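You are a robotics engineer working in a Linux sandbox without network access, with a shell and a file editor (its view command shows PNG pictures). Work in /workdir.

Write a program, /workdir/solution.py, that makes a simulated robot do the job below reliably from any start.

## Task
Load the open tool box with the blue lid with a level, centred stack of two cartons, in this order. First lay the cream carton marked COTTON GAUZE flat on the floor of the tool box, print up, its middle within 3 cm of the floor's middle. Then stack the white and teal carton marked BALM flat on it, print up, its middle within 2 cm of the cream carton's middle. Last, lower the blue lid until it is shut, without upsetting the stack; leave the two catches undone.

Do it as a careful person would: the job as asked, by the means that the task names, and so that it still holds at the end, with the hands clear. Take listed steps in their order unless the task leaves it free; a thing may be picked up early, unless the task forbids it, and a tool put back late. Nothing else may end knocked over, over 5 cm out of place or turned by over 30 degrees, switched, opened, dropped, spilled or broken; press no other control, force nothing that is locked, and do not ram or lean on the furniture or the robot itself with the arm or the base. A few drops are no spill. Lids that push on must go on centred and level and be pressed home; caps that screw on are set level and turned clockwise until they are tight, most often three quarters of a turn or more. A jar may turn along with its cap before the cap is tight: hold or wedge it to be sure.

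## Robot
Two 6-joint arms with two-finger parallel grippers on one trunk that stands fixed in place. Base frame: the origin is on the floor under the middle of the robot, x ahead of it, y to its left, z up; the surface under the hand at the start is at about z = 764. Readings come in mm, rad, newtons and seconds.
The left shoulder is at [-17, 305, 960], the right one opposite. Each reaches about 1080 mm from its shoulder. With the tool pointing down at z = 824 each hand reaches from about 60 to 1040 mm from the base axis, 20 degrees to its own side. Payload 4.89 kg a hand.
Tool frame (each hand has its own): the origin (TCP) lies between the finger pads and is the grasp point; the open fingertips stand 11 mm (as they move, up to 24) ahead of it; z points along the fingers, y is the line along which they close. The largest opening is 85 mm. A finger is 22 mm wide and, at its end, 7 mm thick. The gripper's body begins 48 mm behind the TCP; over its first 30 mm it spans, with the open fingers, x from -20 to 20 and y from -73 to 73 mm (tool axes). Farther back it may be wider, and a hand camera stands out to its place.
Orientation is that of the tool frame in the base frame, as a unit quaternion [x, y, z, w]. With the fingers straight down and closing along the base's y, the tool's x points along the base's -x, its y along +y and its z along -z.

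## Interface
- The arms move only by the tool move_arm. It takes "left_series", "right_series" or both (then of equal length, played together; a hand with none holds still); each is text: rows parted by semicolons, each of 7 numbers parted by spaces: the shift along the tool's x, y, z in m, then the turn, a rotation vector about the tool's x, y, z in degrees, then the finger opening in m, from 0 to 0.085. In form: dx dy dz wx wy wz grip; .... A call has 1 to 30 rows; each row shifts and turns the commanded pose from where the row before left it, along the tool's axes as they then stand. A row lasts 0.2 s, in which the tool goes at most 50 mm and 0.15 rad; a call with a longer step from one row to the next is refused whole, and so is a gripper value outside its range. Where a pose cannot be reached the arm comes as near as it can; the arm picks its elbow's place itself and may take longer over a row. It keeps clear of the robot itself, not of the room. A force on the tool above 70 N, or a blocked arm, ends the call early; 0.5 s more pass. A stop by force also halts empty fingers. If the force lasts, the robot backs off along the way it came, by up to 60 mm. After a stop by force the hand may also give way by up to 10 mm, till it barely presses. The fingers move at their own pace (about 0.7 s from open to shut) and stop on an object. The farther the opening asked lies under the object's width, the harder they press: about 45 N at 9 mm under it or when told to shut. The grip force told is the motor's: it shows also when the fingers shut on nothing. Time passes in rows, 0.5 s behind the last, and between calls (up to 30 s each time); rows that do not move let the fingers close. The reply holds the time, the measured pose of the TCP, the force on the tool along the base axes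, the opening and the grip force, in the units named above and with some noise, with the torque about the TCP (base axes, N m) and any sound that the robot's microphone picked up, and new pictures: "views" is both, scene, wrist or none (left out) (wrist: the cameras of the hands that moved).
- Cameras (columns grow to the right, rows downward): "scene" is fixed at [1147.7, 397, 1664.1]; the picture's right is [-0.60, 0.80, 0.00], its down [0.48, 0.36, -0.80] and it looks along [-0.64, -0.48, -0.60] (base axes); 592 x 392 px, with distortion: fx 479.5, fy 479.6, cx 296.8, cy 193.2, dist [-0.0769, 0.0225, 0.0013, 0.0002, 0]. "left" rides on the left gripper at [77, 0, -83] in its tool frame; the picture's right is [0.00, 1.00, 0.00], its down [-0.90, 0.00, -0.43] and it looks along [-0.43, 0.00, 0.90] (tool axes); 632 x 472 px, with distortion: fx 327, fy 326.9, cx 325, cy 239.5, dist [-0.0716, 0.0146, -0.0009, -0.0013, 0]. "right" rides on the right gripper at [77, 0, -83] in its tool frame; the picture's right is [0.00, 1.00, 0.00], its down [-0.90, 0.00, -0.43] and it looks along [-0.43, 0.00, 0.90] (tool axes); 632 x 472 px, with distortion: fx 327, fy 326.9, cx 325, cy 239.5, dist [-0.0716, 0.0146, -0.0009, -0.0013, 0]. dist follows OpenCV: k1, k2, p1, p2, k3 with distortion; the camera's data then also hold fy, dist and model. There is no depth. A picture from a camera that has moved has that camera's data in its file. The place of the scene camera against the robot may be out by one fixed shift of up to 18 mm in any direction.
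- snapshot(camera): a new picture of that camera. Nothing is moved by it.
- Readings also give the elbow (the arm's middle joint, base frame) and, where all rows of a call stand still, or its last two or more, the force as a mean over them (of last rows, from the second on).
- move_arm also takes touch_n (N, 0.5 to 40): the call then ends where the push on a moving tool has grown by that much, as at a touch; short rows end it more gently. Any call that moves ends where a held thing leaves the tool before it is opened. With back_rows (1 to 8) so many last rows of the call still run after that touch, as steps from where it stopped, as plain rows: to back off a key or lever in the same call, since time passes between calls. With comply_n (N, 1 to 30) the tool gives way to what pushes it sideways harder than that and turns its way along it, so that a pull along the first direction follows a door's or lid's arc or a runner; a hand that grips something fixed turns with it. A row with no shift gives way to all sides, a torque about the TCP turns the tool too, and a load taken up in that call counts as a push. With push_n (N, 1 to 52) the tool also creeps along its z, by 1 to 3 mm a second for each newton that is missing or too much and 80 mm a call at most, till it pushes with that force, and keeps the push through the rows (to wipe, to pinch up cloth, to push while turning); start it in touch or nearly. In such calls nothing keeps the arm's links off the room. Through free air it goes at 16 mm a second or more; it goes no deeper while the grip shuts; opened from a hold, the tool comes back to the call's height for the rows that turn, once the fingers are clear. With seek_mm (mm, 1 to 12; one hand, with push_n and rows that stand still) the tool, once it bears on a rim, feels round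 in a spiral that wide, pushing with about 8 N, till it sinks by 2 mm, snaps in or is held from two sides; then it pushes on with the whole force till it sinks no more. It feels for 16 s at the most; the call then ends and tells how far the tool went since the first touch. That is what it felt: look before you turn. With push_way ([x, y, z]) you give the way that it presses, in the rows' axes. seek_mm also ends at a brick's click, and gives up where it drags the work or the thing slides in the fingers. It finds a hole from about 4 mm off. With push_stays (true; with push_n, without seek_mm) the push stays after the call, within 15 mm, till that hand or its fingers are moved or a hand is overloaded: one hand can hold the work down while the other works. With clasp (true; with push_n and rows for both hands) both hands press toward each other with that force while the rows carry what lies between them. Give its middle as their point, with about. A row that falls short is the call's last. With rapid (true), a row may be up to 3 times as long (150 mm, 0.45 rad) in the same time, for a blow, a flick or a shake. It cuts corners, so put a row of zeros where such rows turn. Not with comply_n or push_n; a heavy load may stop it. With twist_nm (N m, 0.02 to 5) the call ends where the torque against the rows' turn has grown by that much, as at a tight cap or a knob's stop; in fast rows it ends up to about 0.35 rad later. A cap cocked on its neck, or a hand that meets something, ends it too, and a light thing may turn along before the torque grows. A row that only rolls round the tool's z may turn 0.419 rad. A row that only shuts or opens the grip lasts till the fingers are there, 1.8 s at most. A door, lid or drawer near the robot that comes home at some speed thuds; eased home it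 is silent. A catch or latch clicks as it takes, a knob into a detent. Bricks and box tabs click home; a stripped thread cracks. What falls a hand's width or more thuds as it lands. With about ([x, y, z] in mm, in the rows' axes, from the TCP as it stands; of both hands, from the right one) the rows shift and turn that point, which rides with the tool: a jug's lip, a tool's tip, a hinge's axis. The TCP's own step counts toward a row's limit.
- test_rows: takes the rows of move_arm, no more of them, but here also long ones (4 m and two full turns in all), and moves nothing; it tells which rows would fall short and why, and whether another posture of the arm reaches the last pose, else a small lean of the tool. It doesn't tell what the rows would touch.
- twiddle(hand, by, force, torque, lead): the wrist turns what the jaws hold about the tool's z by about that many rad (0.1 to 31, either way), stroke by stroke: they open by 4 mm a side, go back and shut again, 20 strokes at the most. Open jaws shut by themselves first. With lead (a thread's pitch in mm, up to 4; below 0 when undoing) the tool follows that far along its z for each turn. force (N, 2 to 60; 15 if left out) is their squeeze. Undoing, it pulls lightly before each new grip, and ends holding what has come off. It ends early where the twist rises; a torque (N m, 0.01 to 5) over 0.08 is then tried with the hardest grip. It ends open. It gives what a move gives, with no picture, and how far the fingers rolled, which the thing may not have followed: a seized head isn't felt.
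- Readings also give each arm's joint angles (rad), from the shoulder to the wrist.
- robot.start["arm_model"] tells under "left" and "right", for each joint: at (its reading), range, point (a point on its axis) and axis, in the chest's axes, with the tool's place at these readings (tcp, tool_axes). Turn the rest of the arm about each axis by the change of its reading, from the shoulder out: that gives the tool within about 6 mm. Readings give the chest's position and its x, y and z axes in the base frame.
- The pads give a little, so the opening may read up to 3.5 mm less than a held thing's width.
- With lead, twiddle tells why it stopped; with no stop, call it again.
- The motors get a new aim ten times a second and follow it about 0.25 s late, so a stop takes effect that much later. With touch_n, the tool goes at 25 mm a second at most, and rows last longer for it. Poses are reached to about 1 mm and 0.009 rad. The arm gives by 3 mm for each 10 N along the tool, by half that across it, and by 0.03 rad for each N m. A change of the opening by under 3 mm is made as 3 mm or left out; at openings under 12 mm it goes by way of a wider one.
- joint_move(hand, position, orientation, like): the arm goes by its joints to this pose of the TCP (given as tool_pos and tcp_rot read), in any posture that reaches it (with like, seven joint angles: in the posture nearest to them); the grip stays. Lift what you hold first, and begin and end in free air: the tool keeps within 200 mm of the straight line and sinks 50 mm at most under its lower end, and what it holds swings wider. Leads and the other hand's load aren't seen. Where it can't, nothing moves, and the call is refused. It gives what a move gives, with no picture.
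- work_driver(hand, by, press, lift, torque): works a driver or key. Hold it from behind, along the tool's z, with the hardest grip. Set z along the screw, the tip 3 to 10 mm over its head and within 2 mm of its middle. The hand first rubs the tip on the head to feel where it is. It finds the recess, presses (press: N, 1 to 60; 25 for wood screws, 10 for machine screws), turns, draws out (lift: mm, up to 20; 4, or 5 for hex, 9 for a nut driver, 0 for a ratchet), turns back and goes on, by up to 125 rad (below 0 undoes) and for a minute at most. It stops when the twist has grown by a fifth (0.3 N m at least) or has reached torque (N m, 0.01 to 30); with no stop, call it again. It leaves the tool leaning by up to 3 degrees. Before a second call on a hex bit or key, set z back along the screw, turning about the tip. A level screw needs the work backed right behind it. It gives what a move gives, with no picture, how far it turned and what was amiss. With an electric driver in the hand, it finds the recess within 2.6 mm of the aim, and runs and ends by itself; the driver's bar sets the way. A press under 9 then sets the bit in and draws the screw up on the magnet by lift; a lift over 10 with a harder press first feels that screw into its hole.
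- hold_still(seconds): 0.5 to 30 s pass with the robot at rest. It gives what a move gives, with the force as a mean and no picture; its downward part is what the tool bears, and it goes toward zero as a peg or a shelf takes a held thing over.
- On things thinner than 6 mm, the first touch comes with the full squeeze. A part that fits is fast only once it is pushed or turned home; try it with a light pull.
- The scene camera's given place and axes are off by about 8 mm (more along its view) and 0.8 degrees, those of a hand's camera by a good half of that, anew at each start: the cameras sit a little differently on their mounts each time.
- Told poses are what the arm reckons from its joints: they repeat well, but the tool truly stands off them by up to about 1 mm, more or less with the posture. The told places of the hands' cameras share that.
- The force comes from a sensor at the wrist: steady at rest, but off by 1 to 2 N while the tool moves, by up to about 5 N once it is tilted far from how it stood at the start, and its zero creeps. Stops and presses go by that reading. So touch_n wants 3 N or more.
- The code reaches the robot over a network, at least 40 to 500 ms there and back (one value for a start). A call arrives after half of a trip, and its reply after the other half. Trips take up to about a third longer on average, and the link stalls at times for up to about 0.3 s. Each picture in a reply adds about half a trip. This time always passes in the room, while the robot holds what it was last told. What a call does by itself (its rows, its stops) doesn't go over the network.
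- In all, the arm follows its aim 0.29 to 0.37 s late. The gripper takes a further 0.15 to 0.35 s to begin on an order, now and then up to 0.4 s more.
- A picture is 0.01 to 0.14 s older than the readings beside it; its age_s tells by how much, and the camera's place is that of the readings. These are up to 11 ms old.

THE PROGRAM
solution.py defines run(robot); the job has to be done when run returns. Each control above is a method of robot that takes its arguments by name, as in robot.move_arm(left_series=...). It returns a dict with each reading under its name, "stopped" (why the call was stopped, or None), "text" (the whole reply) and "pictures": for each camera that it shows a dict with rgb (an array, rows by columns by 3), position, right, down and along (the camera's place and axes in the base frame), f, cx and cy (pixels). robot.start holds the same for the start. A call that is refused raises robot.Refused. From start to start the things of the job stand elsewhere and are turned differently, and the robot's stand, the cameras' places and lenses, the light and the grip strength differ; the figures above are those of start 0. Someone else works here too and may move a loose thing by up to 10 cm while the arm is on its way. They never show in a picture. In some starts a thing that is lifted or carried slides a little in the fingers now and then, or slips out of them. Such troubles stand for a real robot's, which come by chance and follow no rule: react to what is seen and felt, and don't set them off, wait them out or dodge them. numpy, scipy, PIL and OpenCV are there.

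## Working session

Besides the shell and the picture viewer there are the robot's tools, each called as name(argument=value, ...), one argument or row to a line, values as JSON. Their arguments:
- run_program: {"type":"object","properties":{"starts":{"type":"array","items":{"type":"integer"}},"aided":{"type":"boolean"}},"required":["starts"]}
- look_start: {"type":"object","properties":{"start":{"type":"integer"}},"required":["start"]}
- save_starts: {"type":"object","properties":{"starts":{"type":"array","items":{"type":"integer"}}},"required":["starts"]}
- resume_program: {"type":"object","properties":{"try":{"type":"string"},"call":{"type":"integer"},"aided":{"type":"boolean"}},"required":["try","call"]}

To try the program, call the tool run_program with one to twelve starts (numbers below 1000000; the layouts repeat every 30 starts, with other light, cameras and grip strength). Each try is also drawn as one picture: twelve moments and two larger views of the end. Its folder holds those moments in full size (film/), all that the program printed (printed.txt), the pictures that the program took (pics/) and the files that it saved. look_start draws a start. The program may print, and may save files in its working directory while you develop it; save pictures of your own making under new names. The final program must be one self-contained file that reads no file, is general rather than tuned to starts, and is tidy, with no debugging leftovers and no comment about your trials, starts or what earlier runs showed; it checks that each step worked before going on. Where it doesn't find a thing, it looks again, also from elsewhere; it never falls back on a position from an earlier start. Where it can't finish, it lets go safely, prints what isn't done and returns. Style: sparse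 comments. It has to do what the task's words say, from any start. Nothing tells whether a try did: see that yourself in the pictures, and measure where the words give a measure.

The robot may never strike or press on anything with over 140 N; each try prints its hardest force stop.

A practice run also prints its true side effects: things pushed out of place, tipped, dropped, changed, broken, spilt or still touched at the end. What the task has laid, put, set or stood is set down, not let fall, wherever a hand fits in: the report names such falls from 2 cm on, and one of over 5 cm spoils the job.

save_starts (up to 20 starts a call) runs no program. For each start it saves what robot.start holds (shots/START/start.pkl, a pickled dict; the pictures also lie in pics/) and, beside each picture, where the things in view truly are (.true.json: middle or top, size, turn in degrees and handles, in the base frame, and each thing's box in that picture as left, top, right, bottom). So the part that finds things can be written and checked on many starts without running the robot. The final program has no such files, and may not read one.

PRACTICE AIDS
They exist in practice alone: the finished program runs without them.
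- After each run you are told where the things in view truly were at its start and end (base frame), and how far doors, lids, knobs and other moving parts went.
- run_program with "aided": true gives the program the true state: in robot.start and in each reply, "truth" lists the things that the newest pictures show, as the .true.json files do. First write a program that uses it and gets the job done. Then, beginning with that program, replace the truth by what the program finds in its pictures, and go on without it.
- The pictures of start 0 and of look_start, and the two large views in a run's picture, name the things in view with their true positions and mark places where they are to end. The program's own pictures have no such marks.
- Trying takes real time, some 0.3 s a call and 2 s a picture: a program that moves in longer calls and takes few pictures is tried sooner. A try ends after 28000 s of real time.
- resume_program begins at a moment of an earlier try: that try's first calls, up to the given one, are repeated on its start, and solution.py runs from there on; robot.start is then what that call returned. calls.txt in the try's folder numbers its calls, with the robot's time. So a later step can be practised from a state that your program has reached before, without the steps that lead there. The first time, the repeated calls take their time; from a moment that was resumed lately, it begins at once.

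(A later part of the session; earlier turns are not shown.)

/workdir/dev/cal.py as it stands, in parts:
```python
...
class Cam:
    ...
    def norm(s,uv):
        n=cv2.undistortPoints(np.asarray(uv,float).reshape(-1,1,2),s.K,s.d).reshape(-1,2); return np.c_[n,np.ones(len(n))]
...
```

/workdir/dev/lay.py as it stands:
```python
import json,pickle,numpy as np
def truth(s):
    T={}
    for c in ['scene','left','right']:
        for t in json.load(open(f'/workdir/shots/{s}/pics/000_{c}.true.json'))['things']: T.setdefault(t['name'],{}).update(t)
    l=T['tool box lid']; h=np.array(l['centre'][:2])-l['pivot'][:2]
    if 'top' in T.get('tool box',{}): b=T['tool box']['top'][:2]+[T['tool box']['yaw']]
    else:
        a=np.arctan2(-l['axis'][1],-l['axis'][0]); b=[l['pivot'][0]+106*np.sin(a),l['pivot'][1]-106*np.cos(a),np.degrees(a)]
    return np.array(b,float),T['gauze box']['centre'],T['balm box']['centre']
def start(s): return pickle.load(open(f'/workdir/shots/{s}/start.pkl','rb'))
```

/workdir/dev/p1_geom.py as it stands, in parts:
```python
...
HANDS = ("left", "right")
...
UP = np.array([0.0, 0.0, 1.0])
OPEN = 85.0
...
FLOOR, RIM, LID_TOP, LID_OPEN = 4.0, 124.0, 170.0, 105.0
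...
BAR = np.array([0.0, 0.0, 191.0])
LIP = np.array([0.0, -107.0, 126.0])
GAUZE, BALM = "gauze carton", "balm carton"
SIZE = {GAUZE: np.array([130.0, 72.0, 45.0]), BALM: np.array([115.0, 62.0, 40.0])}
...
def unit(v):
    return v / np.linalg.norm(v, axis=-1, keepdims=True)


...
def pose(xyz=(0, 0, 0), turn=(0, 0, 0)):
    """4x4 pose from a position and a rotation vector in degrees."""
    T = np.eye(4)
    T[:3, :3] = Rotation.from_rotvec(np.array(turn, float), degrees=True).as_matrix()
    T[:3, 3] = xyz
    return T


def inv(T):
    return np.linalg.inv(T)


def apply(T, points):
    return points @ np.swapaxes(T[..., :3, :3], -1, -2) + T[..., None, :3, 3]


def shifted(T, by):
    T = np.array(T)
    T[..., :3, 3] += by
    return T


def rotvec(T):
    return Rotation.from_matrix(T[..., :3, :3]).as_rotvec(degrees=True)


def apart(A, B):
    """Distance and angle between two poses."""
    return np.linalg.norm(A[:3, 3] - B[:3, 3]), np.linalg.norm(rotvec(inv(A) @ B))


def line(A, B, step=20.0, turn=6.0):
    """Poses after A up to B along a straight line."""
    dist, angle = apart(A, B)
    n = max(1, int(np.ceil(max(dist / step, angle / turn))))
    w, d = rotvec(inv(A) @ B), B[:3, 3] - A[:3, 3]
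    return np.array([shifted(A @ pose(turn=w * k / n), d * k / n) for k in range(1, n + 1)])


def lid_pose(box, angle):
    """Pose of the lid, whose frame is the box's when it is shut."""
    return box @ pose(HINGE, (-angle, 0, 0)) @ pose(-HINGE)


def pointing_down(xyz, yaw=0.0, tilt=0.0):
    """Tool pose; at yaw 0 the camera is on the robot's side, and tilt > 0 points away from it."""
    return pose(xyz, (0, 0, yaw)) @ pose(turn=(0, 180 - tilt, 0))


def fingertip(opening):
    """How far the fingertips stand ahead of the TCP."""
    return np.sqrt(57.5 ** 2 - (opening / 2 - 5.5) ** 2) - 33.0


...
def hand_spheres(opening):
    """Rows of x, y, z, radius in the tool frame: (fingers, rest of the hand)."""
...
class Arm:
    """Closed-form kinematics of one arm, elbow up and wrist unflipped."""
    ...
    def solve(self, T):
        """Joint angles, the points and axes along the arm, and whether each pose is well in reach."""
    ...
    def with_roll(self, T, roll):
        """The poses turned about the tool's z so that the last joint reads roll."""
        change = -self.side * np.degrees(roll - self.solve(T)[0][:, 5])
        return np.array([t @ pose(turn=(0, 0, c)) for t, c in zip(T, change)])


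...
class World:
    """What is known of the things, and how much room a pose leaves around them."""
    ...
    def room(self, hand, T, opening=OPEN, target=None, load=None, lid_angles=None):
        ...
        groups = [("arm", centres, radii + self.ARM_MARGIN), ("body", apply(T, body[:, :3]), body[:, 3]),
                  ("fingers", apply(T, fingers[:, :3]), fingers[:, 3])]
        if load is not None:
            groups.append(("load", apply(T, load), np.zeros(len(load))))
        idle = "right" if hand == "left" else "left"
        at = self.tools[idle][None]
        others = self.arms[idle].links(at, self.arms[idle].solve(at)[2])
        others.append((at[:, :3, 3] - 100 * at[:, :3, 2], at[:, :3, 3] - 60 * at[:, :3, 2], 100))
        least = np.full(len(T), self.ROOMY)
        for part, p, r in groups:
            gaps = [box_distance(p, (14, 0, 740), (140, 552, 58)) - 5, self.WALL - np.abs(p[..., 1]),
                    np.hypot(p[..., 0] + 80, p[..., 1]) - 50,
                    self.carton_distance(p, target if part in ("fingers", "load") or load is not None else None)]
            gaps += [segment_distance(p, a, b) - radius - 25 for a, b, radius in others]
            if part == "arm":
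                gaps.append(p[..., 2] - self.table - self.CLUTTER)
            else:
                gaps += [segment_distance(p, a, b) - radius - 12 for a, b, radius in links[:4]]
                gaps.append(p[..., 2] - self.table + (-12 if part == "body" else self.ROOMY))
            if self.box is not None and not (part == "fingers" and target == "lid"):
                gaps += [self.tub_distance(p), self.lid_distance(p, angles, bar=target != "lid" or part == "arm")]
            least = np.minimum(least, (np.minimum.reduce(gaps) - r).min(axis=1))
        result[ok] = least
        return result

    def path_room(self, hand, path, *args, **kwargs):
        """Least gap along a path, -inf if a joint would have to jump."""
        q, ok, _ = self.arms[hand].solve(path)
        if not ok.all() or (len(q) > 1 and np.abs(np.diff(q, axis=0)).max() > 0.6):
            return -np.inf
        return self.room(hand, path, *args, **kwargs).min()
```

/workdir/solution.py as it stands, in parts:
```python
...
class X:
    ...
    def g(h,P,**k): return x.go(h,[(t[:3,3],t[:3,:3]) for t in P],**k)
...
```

```bash
cd /workdir; python3 - <<'E'
s=open('dev/p1_geom.py').read()
s=s.replace('''self.WALL - np.abs(p[..., 1]),''','''wall - np.abs(p[..., 1]),''')
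s=s.replace('''        least = np.full(len(T), self.ROOMY)
''','''        least = np.full(len(T), self.ROOMY)
        wall = self.WALL if self.box is None else max(self.WALL, abs(self.box[1, 3]) + 650)
''')
s=s.replace('''                gaps.append(p[..., 2] - self.table - self.CLUTTER)
''','''                gaps.append(p[..., 2] - self.table - self.CLUTTER)
                if self.box is not None:  # tall things may stand unseen beyond the box
                    gaps.append(np.maximum(self.box[0, 3] + 135 - p[..., 0], p[..., 2] - self.table - 300))
''')
open('dev/p1_geom.py','w').write(s)
E
cat > dev/p2_plan.py <<'E'


# ---------------------------------------------------------------- planning

def carton_points(name):
    """Points on a carton's edges, in its frame: x along the print, z out of it."""
    grid = [p for p in itertools.product((-1, -0.5, 0, 0.5, 1), (-1, 0, 1), (-1, 1)) if abs(p[0]) == 1 or p[1]]
    return np.array(grid) * SIZE[name] / 2


def carton_grasp(name, flip, tilt, offset):
    """Tool pose in the carton's frame, across its width, the fingertips 9 mm over its bottom."""
    t = np.radians(abs(tilt))
    height = 9 - SIZE[name][2] / 2 + fingertip(SIZE[name][1]) * np.cos(t) + 11 * np.sin(t)
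    return pointing_down((offset, 0, height), flip, tilt)


def sweep(arm, A, B):
    """Straight path on which the last joint turns evenly, so that it stays in its range."""
    rolls = arm.solve(np.array([A, B]))[0][:, 5]
    axis = np.cross(A[:3, 2], B[:3, 2])
    swing = np.degrees(np.arctan2(np.linalg.norm(axis), A[:3, 2] @ B[:3, 2]))
    axis = axis / max(np.linalg.norm(axis), 1e-9)
    n = 1 + int(max(apart(A, B)[0] / 25, swing / 6, abs(rolls[1] - rolls[0]) / 0.12))
    t = np.arange(1, n + 1) / n
    path = np.tile(A, (n, 1, 1))
    path[:, :3, :3] = Rotation.from_rotvec(np.outer(t, axis * swing), degrees=True).as_matrix() @ A[:3, :3]
    path[:, :3, 3] += np.outer(t, B[:3, 3] - A[:3, 3])
    return arm.with_roll(path, rolls[0] + t * (rolls[1] - rolls[0]))


def route(world, hand, A, B, opening=OPEN, target=None, load=None):
    """A clear path from A to B that stays above low clutter, or None."""
    arm = world.arms[hand]
    args = (opening, target, load)
    ends = world.room(hand, np.array([A, B]), *args)
    if not np.isfinite(ends[1]):
        return None
    need = min(ends[1], 10.0) - 1
    lowest = min(A[2, 3], B[2, 3], world.table + 150) - 1
    roll = arm.solve(np.array([A, B]))[0][:, 5].mean()
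    rng = np.random.default_rng(0)

    def variants(T):
        found = [T]
        for _ in range(40):
            V = shifted(T, -T[:3, 2] * rng.uniform(0, 60) + rng.uniform((-170, -170, 0), (60, 170, 280)))
            if rng.random() < 0.4:
                V = arm.with_roll(pointing_down(V[:3, 3], 0, rng.uniform(0, 25))[None], roll)[0]
            found.append(V)
        return found + [shifted(T, UP * h) for h in (40, 80, 130, 190, 260)]

    def clear(P, Q, leaving=False):
        path = sweep(arm, P, Q)
        q, ok, _ = arm.solve(np.concatenate([P[None], path]))
        room = world.room(hand, path, *args)
        wanted = np.full(len(path), need)
        if leaving:
            wanted[:2] = min(need, ends[0] - 1) if np.isfinite(ends[0]) else -np.inf
        good = np.all(room >= wanted) and np.abs(np.diff(q, axis=0)).max() < 0.6 and path[:, 2, 3].min() >= lowest
        return path if good else None

    direct = clear(A, B, True)
    if direct is not None:
        return direct
    firsts = [(V, path) for V in variants(A)[1:] for path in [clear(A, V, True)] if path is not None]
    lasts = [(V, path) for V in variants(B)[1:] for path in [clear(V, B)] if path is not None]
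    nothing = np.zeros((0, 4, 4))
    pairs = itertools.product([(A, nothing)] + firsts, [(B, nothing)] + lasts)
    pairs = sorted(pairs, key=lambda p: len(p[0][1]) + len(p[1][1]) + apart(p[0][0], p[1][0])[0] / 25)
    for (P, first), (Q, last) in pairs[:400]:
        middle = clear(P, Q, P is A)
        if middle is not None:
            return np.concatenate([first, middle, last])
    return None


def ways_out(T, rise):
    """Short paths that lead the hand away from a grasp: straight up, or back along the fingers."""
    back = -T[:3, 2]
    for way in [UP] if back[2] > 0.99 else [UP, unit(UP + back), back]:
        yield np.array([shifted(T, way * min(rise / way[2], 2 * rise) * k / 6) for k in range(7)])


def best_way_out(world, hand, T, rise, name, load):
    """The roomiest way out for the open hand and for the hand with the carton: (room, path)."""
    best = (-np.inf, None)
    for path in ways_out(T, rise):
        room = world.path_room(hand, path, release_opening(name), name)
        if room > best[0] + 1:
            room = min(room, world.room(hand, path, SIZE[name][1], name, load).min())
        if room > best[0] + 1:
            best = (room, path)
    return best


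def release_opening(name):
    return min(OPEN, SIZE[name][1] + 16)


def transfers(world, name, goals, least=4.0):
    """Ways to take a carton to one of the goals (pose, rise, cost), best first: (hand, grasp, goal)."""
    carton, found = world.cartons[name], []
    reach = SIZE[name][0] / 2 - 26
    options = list(itertools.product((0, 180), (0, 15, -15, 30, -30, 45, -45, 58, -58), np.linspace(-reach, reach, 7)))
    grasps = np.array([carton_grasp(name, *o) for o in options])
    effort = np.array([0.1 * abs(tilt) + 0.002 * tilt ** 2 + 0.2 * abs(offset) for _, tilt, offset in options])
    opening = release_opening(name)
    for hand in HANDS:
        pick = world.room(hand, carton @ grasps, opening, name)
        for goal, rise, cost in goals:
            room = np.minimum(pick, world.room(hand, goal @ grasps, opening, name))
            found += [(effort[k] + cost + 60 / room[k], hand, k, goal, rise) for k in np.flatnonzero(room >= least)]
    for _, hand, k, goal, rise in sorted(found, key=lambda f: f[0])[:150]:
        load = apply(inv(grasps[k]), carton_points(name))
        room, lift = best_way_out(world, hand, carton @ grasps[k], 85, name, load)
        if room < least:
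            continue
        room, leave = best_way_out(world, hand, goal @ grasps[k], rise, name, load)
        if room >= least and route(world, hand, lift[-1], leave[-1], SIZE[name][1], name, load) is not None:
            yield hand, grasps[k], goal
E
cat > dev/tp.py <<'E'
import sys,time; sys.path.insert(0,'/workdir/dev')
exec(open('dev/p1_geom.py').read()+open('dev/p2_plan.py').read())
import lay
def world(s):
    st=lay.start(s); b,g,m=lay.truth(s); w=World(); w.box=pose([b[0],b[1],764],(0,0,b[2]))
    w.arms={h:Arm(st,h) for h in HANDS}; w.tools={'left':pointing_down([300,560,1250],0),'right':pointing_down([300,-560,1250],0)}
    w.cartons={GAUZE:pose([g[0],g[1],764+22.5],(0,0,-90)),BALM:pose([m[0],m[1],784],(0,0,-90))}
    return w
def show(w,n,r):
    if r is None: return 'NONE'
    h,G,goal=r
    return '%s tilt %3.0f off %3.0f yaw %4.0f room %2.0f/%2.0f'%(h[0],np.degrees(np.arcsin(-G[2,0])),G[0,3],rotvec(inv(w.box)@goal)[2],w.room(h,(w.cartons[n]@G)[None],release_opening(n),n)[0],w.room(h,(goal@G)[None],release_opening(n),n)[0])
if __name__=='__main__':
  for s in range(30):
    w=world(s); t=time.time()
    goals=[(w.box@pose((0,-d,FLOOR+22.5),(0,0,a)),150,(3 if a%180 else 0)+d*0.5) for a in(0,90,180,270) for d in(0,8)]
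    r=next(transfers(w,GAUZE,goals),None); o=show(w,GAUZE,r)
    w.cartons[GAUZE]=r[2] if r else goals[0][0]
    goals=[(w.cartons[GAUZE]@pose((0,0,42.5),(0,0,a)),105,0) for a in(0,180)]
    r=next(transfers(w,BALM,goals),None)
    print(s,o,'|',show(w,BALM,r),'%.1f'%(time.time()-t))
E
python3 dev/tp.py
```

```text
0 l tilt -15 off   0 yaw   -0 room 13/15 | NONE 1.5
1 l tilt   0 off   0 yaw   -0 room 14/15 | NONE 2.6
2 l tilt   0 off  39 yaw    0 room 14/15 | NONE 2.6
3 l tilt -15 off   0 yaw    0 room  5/15 | NONE 3.6
4 l tilt   0 off   0 yaw    0 room 14/15 | NONE 3.2
5 NONE | NONE 0.9
6 l tilt   0 off   0 yaw   -0 room 14/15 | NONE 3.1
7 l tilt   0 off   0 yaw    0 room 12/15 | NONE 2.7
8 l tilt   0 off   0 yaw    0 room 10/15 | NONE 1.8
9 l tilt  15 off   0 yaw  180 room 13/15 | NONE 2.0
10 r tilt   0 off   0 yaw   -0 room 14/15 | NONE 2.2
11 l tilt   0 off   0 yaw    0 room 14/15 | NONE 2.9
12 l tilt   0 off   0 yaw    0 room 14/15 | NONE 3.1
13 l tilt   0 off   0 yaw    0 room 14/15 | NONE 2.1
14 l tilt   0 off   0 yaw    0 room 14/15 | NONE 3.2
15 l tilt   0 off   0 yaw    0 room 14/15 | NONE 2.6
16 l tilt -15 off   0 yaw    0 room 13/15 | NONE 1.6
17 l tilt   0 off   0 yaw   -0 room 14/15 | NONE 1.4
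18 l tilt -15 off   0 yaw    0 room 13/15 | NONE 2.1
19 l tilt   0 off   0 yaw    0 room 14/15 | NONE 1.8
20 l tilt -15 off  39 yaw   -0 room 13/15 | NONE 3.1
21 r tilt   0 off   0 yaw   -0 room 14/15 | NONE 3.0
22 l tilt -15 off   0 yaw    0 room 13/15 | NONE 2.0
23 l tilt   0 off   0 yaw   -0 room 14/15 | NONE 3.1
24 l tilt   0 off   0 yaw    0 room 14/15 | NONE 2.3
25 l tilt   0 off   0 yaw    0 room 14/15 | NONE 2.9
26 l tilt   0 off  39 yaw    0 room 10/15 | NONE 3.8
27 l tilt -30 off  13 yaw   -0 room 12/15 | NONE 0.8
28 l tilt   0 off   0 yaw    0 room 14/15 | NONE 2.8
29 l tilt  15 off -26 yaw  180 room 10/15 | NONE 3.1
```

```bash
cd /workdir; sed -i 's/room = min(room, world.room(hand, path, SIZE\[name\]\[1\], name, load).min())/room = min(room, world.room(hand, path[1:], SIZE[name][1], name, load).min())/' dev/p2_plan.py; python3 dev/tp.py | awk -F'|' '{print substr($1,1,3) $2}'; cat > dev/tp5.py <<'E'
exec(open('dev/tp.py').read().split("if __name__")[0])
w=world(5); name=GAUZE
for hand in HANDS:
  for flip in(0,180):
    print(hand,flip)
    for tilt in(-70,-58,-45,-30,0,30,45,58,70):
        print(tilt,w.room(hand,np.array([w.cartons[name]@carton_grasp(name,flip,tilt,o) for o in(-39,-20,0,20,39)]),85,name).round())
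E
python3 dev/tp5.py
```

```text
0 l l tilt -15 off   0 yaw   -0 room 15/15 1.0
1 l l tilt   0 off   0 yaw   -0 room 15/15 1.0
2 l l tilt   0 off   0 yaw    0 room 15/15 1.1
3 l l tilt   0 off   0 yaw    0 room 15/15 1.6
4 l l tilt   0 off   0 yaw    0 room 15/15 1.1
5 N r tilt  30 off  10 yaw    0 room 14/12 1.0
6 l l tilt   0 off   0 yaw   -0 room 15/15 1.1
7 l l tilt   0 off   0 yaw    0 room 15/15 1.0
8 l l tilt   0 off   0 yaw    0 room 15/15 1.0
9 l l tilt  15 off   0 yaw  180 room 15/15 1.0
10  r tilt   0 off   0 yaw   -0 room 15/15 1.1
11  l tilt   0 off   0 yaw    0 room 15/15 0.7
12  l tilt   0 off   0 yaw    0 room 15/15 1.1
13  l tilt   0 off   0 yaw    0 room 15/15 1.0
14  l tilt   0 off   0 yaw    0 room 15/15 1.0
15  l tilt   0 off   0 yaw    0 room 15/15 1.1
16  l tilt -15 off   0 yaw    0 room 15/15 0.9
17  l tilt -15 off  10 yaw   -0 room 15/15 0.9
18  l tilt -15 off   0 yaw    0 room 15/15 0.9
19  l tilt   0 off   0 yaw    0 room 15/15 1.1
20  l tilt   0 off   0 yaw   -0 room 15/15 1.2
21  r tilt   0 off   0 yaw   -0 room 15/15 1.2
22  l tilt -15 off   0 yaw    0 room 15/15 1.2
23  l tilt   0 off   0 yaw   -0 room 15/15 1.3
24  l tilt   0 off   0 yaw    0 room 15/15 1.2
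25  l tilt   0 off   0 yaw    0 room 15/15 1.2
26  l tilt  15 off   0 yaw    0 room 15/15 1.2
27  l tilt -30 off  10 yaw   -0 room 15/15 1.0
28  l tilt   0 off   0 yaw    0 room 15/15 1.2
29  l tilt   0 off   0 yaw  180 room 15/15 1.5
left 0
-70 [-69. -71. -73. -inf -inf]
-58 [-66. -65. -68. -70. -73.]
-45 [-70. -72. -68. -65. -66.]
-30 [-70. -75. -70. -68. -72.]
0 [-37. -38. -42. -47. -52.]
30 [-34. -36. -37. -38. -40.]
45 [ -4. -17. -24. -30. -34.]
58 [-29. -29. -29. -29. -29.]
70 [-56. -57. -61. -64. -67.]
left 180
-70 [-53. -57. -61. -64. -67.]
-58 [  8.  -0.  -4.  -4. -14.]
-45 [ -4. -17. -24. -30. -34.]
-30 [-34. -36. -37. -38. -40.]
0 [-37. -38. -42. -47. -52.]
30 [-70. -75. -70. -68. -72.]
45 [-70. -72. -68. -65. -66.]
58 [-66. -65. -68. -70. -73.]
70 [-69. -71. -73. -inf -inf]
right 0
-70 [-inf -inf -19. -14. -14.]
-58 [-14.  -4.  -4.  -0.   8.]
-45 [-21. -17.  -9.  -7.   2.]
-30 [-34. -35. -35. -27. -19.]
0 [-37. -38. -39. -37. -38.]
30 [-50. -46. -42. -38. -40.]
45 [-60. -57. -53. -49. -46.]
58 [-67. -65. -62. -59. -55.]
70 [-74. -72. -70. -68. -65.]
right 180
-70 [-74. -72. -70. -68. -65.]
-58 [-67. -65. -62. -59. -55.]
-45 [-60. -57. -53. -49. -46.]
-30 [-50. -46. -42. -38. -40.]
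0 [-37. -38. -39. -37. -38.]
30 [-34. -35. -35. -27. -19.]
45 [-21. -17.  -9.  -7.   1.]
58 [-29. -29. -29. -29. -29.]
70 [-inf -inf -56. -56. -56.]
```

```bash
cd /workdir; cat >> dev/p2_plan.py <<'E'


def bar_grip(lean, side, flip):
    """Tool pose in the lid's frame on the carry handle, the fingertips 4 mm off the lid."""
    T = pose(turn=(lean, 0, 0)) @ pointing_down((0, 0, 0), 0, -side) @ pose(turn=(0, 0, flip))
    fingers = hand_spheres(25)[0]
    spare = BAR[2] + (apply(T, fingers[:, :3])[:, 2] - fingers[:, 3]).min() - LID_TOP - 4
    return shifted(T, BAR - spare / T[2, 2] * T[:3, 2])


def fork_grip(angle, lean, sides, flip, depth=None):
    """Tool pose in the lid's frame, and opening, with the open jaws astride its front edge.

    High up the outer finger pushes; lower down the lip rests on the inner one, which ends as
    a ramp whose tip reaches under the lip but stays outside the box's wall.
    """
    slope = np.interp(angle, (8, 55, 70, LID_OPEN), (40, 0, 0, lean))
    side = np.interp(angle, (10, LID_OPEN), sides)
    opening = np.interp(angle, (30, 55), (OPEN, 58))
    if depth is None:
        depth = np.interp(angle, (1, 7, 45, 70, LID_OPEN), (6, 14, 18, 20, 20 - lean / 2))
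    sin, cos, tip = np.sin(np.radians(side)), np.cos(np.radians(side)), fingertip(opening)
    play = np.interp(angle, (70, LID_OPEN), (0, 8 - 0.3 * lean))
    tcp = (11 * cos * np.sign(sin) - tip * sin, depth - tip * cos - 11 * abs(sin), opening / 2 - play)
    T = pose(LIP, (-slope, 0, 0)) @ pose(tcp, (0, 0, -side)) @ pose(turn=(-90, 0, 0)) @ pose(turn=(0, 0, flip))
    return T, opening


def lid_plans(world):
    """Ways to lower the lid, best first: (hand, kind, function from lid angle to grip and opening)."""
    options = []
    for lean, side, flip in itertools.product((0, 15, 28), (0, 15, -15, 30, -30, 42, -42, 50, -50), (0, 180)):
        options.append((0.1 * lean + 0.06 * abs(side), "bar", lambda a, T=bar_grip(lean, side, flip): (T, 50.0)))
    for lean, last, first, flip in itertools.product((0, -30), (0, 22, -22), (0, 22, -22, 42, -42), (0, 180)):
        options.append((8 - 0.05 * lean + 0.05 * abs(first) + 0.1 * abs(last), "fork",
                        lambda a, o=(lean, (last, first), flip): fork_grip(a, *o)))
    angles, found = np.linspace(world.lid, 0, 22), []
    lids = np.array([lid_pose(world.box, a) for a in angles])
    for cost, kind, grip in options:
        tools, openings = zip(*[grip(a) for a in angles])
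        path = lids @ np.array(tools)
        for hand in HANDS:
            room = min(world.path_room(hand, path[part], max(openings[part]), "lid", None, angles[part])
                       for part in (slice(0, 11), slice(10, None)))
            if room >= 4:
                away = np.array([T @ pose((0, 0, -50)) for T in (path[0], path[-1])])
                room = min(room, world.room(hand, away, openings[0], None, None, angles[[0, -1]]).min())
            if room >= 4:
                found.append((cost + 80 / room, hand, kind, grip))
    return [f[1:] for f in sorted(found, key=lambda f: f[0])]
E
cat > dev/p4_move.py <<'E'


# ---------------------------------------------------------------- moving

class Hands:
    """Plays paths on the robot and keeps the world's tool poses up to date."""

    def __init__(self, robot, world):
        self.robot, self.world = robot, world
        world.arms = {hand: Arm(robot.start, hand) for hand in HANDS}
        self.grip = {hand: OPEN for hand in HANDS}
        self.read(robot.start)

    def read(self, reply):
        self.reply = reply
        for hand in HANDS:
            T = pose(reply[hand + "_tool_pos"])
            T[:3, :3] = Rotation.from_quat(reply[hand + "_tcp_rot"]).as_matrix()
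            self.world.tools[hand] = T

    def opening(self, hand):
        return self.reply[hand + "_opening"]

    def play(self, hand, path, grips=None, step=35.0, turn=7.5, **guard):
        """Follow poses, with an opening for each; returns why the arm was stopped, or None."""
        rows, at = [], self.world.tools[hand]
        for T, grip in zip(path, np.broadcast_to(self.grip[hand] if grips is None else grips, len(path))):
            for to in line(at, T, step, turn):
                change = inv(at) @ to
                rows.append([*change[:3, 3] / 1000, *rotvec(change), grip / 1000])
                at = to
        rows.append([0] * 6 + rows[-1][6:])
        for part in np.array_split(rows, (len(rows) + 29) // 30):
            series = "; ".join(" ".join("%.6f" % v for v in row) for row in part)
            self.read(self.robot.move_arm(**{hand + "_series": series}, views="none", **guard))
            self.grip[hand] = part[-1, 6] * 1000
            if self.reply["stopped"]:
                return self.reply["stopped"]
        return None

    def set_grip(self, hand, opening):
        self.grip[hand] = opening
        series = "; ".join(["0 0 0 0 0 0 %.5f" % (opening / 1000)] * 3)
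        self.read(self.robot.move_arm(**{hand + "_series": series}, views="none"))

    def travel(self, hand, goal, target=None, load=None):
        """Go to a pose by a planned route; returns why it failed, or None."""
        path = route(self.world, hand, self.world.tools[hand], goal, self.grip[hand], target, load)
        if path is None:
            return "no clear route"
        stopped = self.play(hand, path)
        if not stopped and apart(self.world.tools[hand], goal)[0] > 8:
            return "the arm fell short"
        return stopped
E
cat > dev/aid1.py <<'E'

import pickle
def run(robot):
    w=World(); H=Hands(robot,w); shots=[]; T={}
    def upd(r):
        for x in r.get('truth') or []: T.setdefault(x['name'],{}).update(x)
        if 'top' in T.get('tool box',{}): w.box=pose(np.array(T['tool box']['top'])-[0,0,4],(0,0,T['tool box']['yaw']))
        else:
            l=T['tool box lid']; a=np.arctan2(-l['axis'][1],-l['axis'][0]); w.box=pose([l['pivot'][0]+106*np.sin(a),l['pivot'][1]-106*np.cos(a),764],(0,0,np.degrees(a)))
        for n,k in((GAUZE,'gauze box'),(BALM,'balm box')): w.cartons[n]=pose(T[k]['centre'],(0,0,T[k]['yaw']))
    def snap(c,tag):
        r=robot.snapshot(camera=c); upd(r)
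        shots.append(dict(cam=c,tag=tag,pic=r['pictures'][c],truth=pickle.loads(pickle.dumps(T)),tools={h:t.copy() for h,t in w.tools.items()},opening={h:H.opening(h) for h in HANDS}))
        pickle.dump(shots,open('shots.pkl','wb'))
    def say(*a): print('%.0f'%H.reply['time_s'],*a,[l for l in H.reply['text'].split('\n') if 'heard' in l] or '')
    def where(n):
        k={GAUZE:'gauze box',BALM:'balm box'}[n]; return T[k]['centre'],T[k]['yaw'],T[k]['tilt']
    upd(robot.start)
    park={'left':pointing_down([300,560,1250],0),'right':pointing_down([300,-560,1250],0)}
    for h,o in(('right','left'),('left','right')):
        if h=='right': H.travel(o,park[o])
        s=w.arms[h].side
        for p,yaw in[([420,s*40,1230],0),([380,s*150,1200],s*-60),([330,s*0,1200],s*50)]:
            r=H.travel(h,pointing_down(p,yaw)); snap(h,'cal')
            if r: say('cal',r)
        if h=='right': H.travel(h,park[h])
    snap('scene','survey')
    def carry(n,goals):
        for attempt in range(3):
            plan=next(transfers(w,n,goals),None)
            if plan is None: say('no plan'); return False
            h,G,goal=plan; o='left' if h=='right' else 'right'; load=apply(inv(G),carton_points(n))
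            if apart(w.tools[o],park[o])[0]>20: H.travel(o,park[o])
            old=w.cartons[n]; lift=best_way_out(w,h,old@G,85,n,load)[1]
            H.grip[h]=release_opening(n); r=H.travel(h,lift[-1]); snap(h,'pre '+n)
            if r or apart(old,w.cartons[n])[0]>3: say('moved before',r,old[:3,3],where(n)); continue
            r=H.play(h,[lift[0]],step=10,touch_n=6); snap(h,'around '+n)
            if r or apart(old,w.cartons[n])[0]>3: say('moved late',r,old[:3,3],where(n)); H.play(h,[lift[-1]]); continue
            H.set_grip(h,SIZE[n][1]-3); say('grip',H.opening(h),H.reply[h+'_gripper_force'])
            snap(h,'gripped '+n)
            def inhand(): return (inv(w.tools[h]@inv(G))@w.cartons[n])[:3,3].round(1),where(n)[2],H.opening(h),H.reply[h+'_gripper_force']
            r=H.play(h,[lift[-1]],step=20); snap(h,'lifted '+n); say('lifted',r,inhand())
            if r: H.set_grip(h,85); snap(h,'lost'); say(where(n)); continue
            leave=best_way_out(w,h,goal@G,goals[0][1],n,load)[1]
            r=H.travel(h,leave[-1],n,load); snap(h,'over '+n); say('over',r,inhand())
            if r: H.set_grip(h,85); snap(h,'lost'); snap('scene','lost'); say(where(n)); continue
            r=H.play(h,[leave[1]],step=20); snap(h,'low '+n); say('low',r,inhand())
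            r=H.play(h,[shifted(leave[0],-6*UP)],step=2,touch_n=4); say('down',r and r[:60],(w.tools[h]-leave[0])[:3,3].round(1),H.reply[h+'_wrist_force'])
            H.set_grip(h,release_opening(n)); H.play(h,[leave[-1]],step=20); snap(h,'placed '+n); say('placed',where(n),goal[:3,3].round())
            return True
    ok=carry(GAUZE,[(w.box@pose((0,-d,FLOOR+22.5),(0,0,a)),150,(3 if a%180 else 0)+d*0.5) for a in(0,90,180,270) for d in(0,8)])
    ok=ok and carry(BALM,[(w.cartons[GAUZE]@pose((0,0,42.5),(0,0,a)),105,0) for a in(0,180)])
    for h in HANDS: H.travel(h,park[h])
    h,kind,grip=lid_plans(w)[0]; G,op=grip(105); at=lid_pose(w.box,105)@G; say(h,kind,rotvec(G).round())
    H.grip[h]=op; r=H.travel(h,at@pose((0,0,-50))); snap(h,'lid pre'); r=r or H.play(h,[at],step=8,touch_n=6); say('at lid',r)
    if kind=='bar': H.set_grip(h,21); say('grip',H.opening(h),H.reply[h+'_gripper_force'],H.reply[h+'_wrist_force'])
    for a0,a1 in((105,85),(85,60),(60,30),(30,8),(8,3),(3,0),(0,-1.5)):
        A=np.linspace(a0,a1,8)[1:]
        r=H.play(h,[lid_pose(w.box,a)@grip(a)[0] for a in A],None if kind=='bar' else [grip(a)[1] for a in A],touch_n=15); snap('scene','lid %d'%a1)
        say(a1,r and r[:50],T['tool box lid']['now'],w.box[:3,3],H.reply[h+'_wrist_force'],H.opening(h)); w.box=lid_pose(w.box,0) if 0 else at@inv(G)@inv(lid_pose(np.eye(4),105))
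    w.lid=0
    if kind=='bar': H.set_grip(h,50)
    H.play(h,[w.tools[h]@pose((0,0,-60))],step=10); snap(h,'shut'); say('off',T['tool box lid']['now'])
    H.travel(h,park[h]); snap('scene','end'); say('end',where(GAUZE),where(BALM))
E
cat dev/p1_geom.py dev/p2_plan.py dev/p4_move.py dev/aid1.py > solution.py; cat > dev/tl4.py <<'E'
exec(open('dev/tp.py').read().split("if __name__")[0])
for s in range(30):
    w=world(s); w.cartons={}; t=time.time(); P=lid_plans(w)
    print(s,sum(p[1]=='bar' for p in P),sum(p[1]=='fork' for p in P),P[0][:2],P[0][2](105)[0][:3,2].round(2),'%.1f'%(time.time()-t),end=' ;; ' if s%2==0 else '\n')
E
python3 dev/tl4.py
```

```text
0 2 14 ('right', 'bar') [ 0.    0.47 -0.88] 0.7 ;; 1 3 5 ('right', 'bar') [ 0.    0.47 -0.88] 0.5
2 3 5 ('right', 'bar') [ 0.    0.47 -0.88] 0.5 ;; 3 5 6 ('right', 'bar') [ 0.26  0.25 -0.93] 0.7
4 3 23 ('right', 'bar') [ 0.    0.47 -0.88] 0.9 ;; 5 9 0 ('left', 'bar') [-0.26  0.25 -0.93] 0.6
6 8 11 ('right', 'bar') [-0.67  0.35 -0.66] 0.7 ;; 7 8 10 ('right', 'bar') [-0.67  0.35 -0.66] 0.6
8 5 9 ('right', 'bar') [-0.67  0.35 -0.66] 0.5 ;; 9 3 7 ('right', 'bar') [ 0.    0.47 -0.88] 0.6
10 0 11 ('right', 'fork') [0.37 0.8  0.46] 0.6 ;; 11 5 9 ('right', 'bar') [-0.67  0.35 -0.66] 0.6
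12 0 26 ('right', 'fork') [0. 1. 0.] 0.8 ;; 13 4 6 ('right', 'bar') [ 0.    0.47 -0.88] 0.5
14 0 17 ('right', 'fork') [0. 1. 0.] 0.7 ;; 15 2 20 ('left', 'fork') [0.   0.87 0.5 ] 0.7
16 1 4 ('right', 'bar') [-0.77  0.3  -0.57] 0.5 ;; 17 7 16 ('right', 'bar') [ 0.26  0.   -0.97] 0.7
18 5 0 ('right', 'bar') [-0.67  0.35 -0.66] 0.3 ;; 19 4 3 ('right', 'bar') [-0.5   0.41 -0.76] 0.6
20 2 20 ('right', 'bar') [ 0.    0.26 -0.97] 0.8 ;; 21 0 22 ('right', 'fork') [0.   0.87 0.5 ] 0.6
22 1 12 ('right', 'bar') [ 0.    0.47 -0.88] 0.6 ;; 23 8 13 ('right', 'bar') [-0.67  0.35 -0.66] 0.6
24 3 5 ('right', 'bar') [ 0.    0.47 -0.88] 0.5 ;; 25 5 9 ('right', 'bar') [-0.67  0.35 -0.66] 0.5
26 0 11 ('right', 'fork') [-0.37  0.8   0.46] 0.6 ;; 27 5 0 ('right', 'bar') [-0.67  0.35 -0.66] 0.3
28 1 14 ('right', 'bar') [-0.26  0.45 -0.85] 0.7 ;; 29 5 1 ('right', 'bar') [ 0.26  0.25 -0.93] 0.7
```

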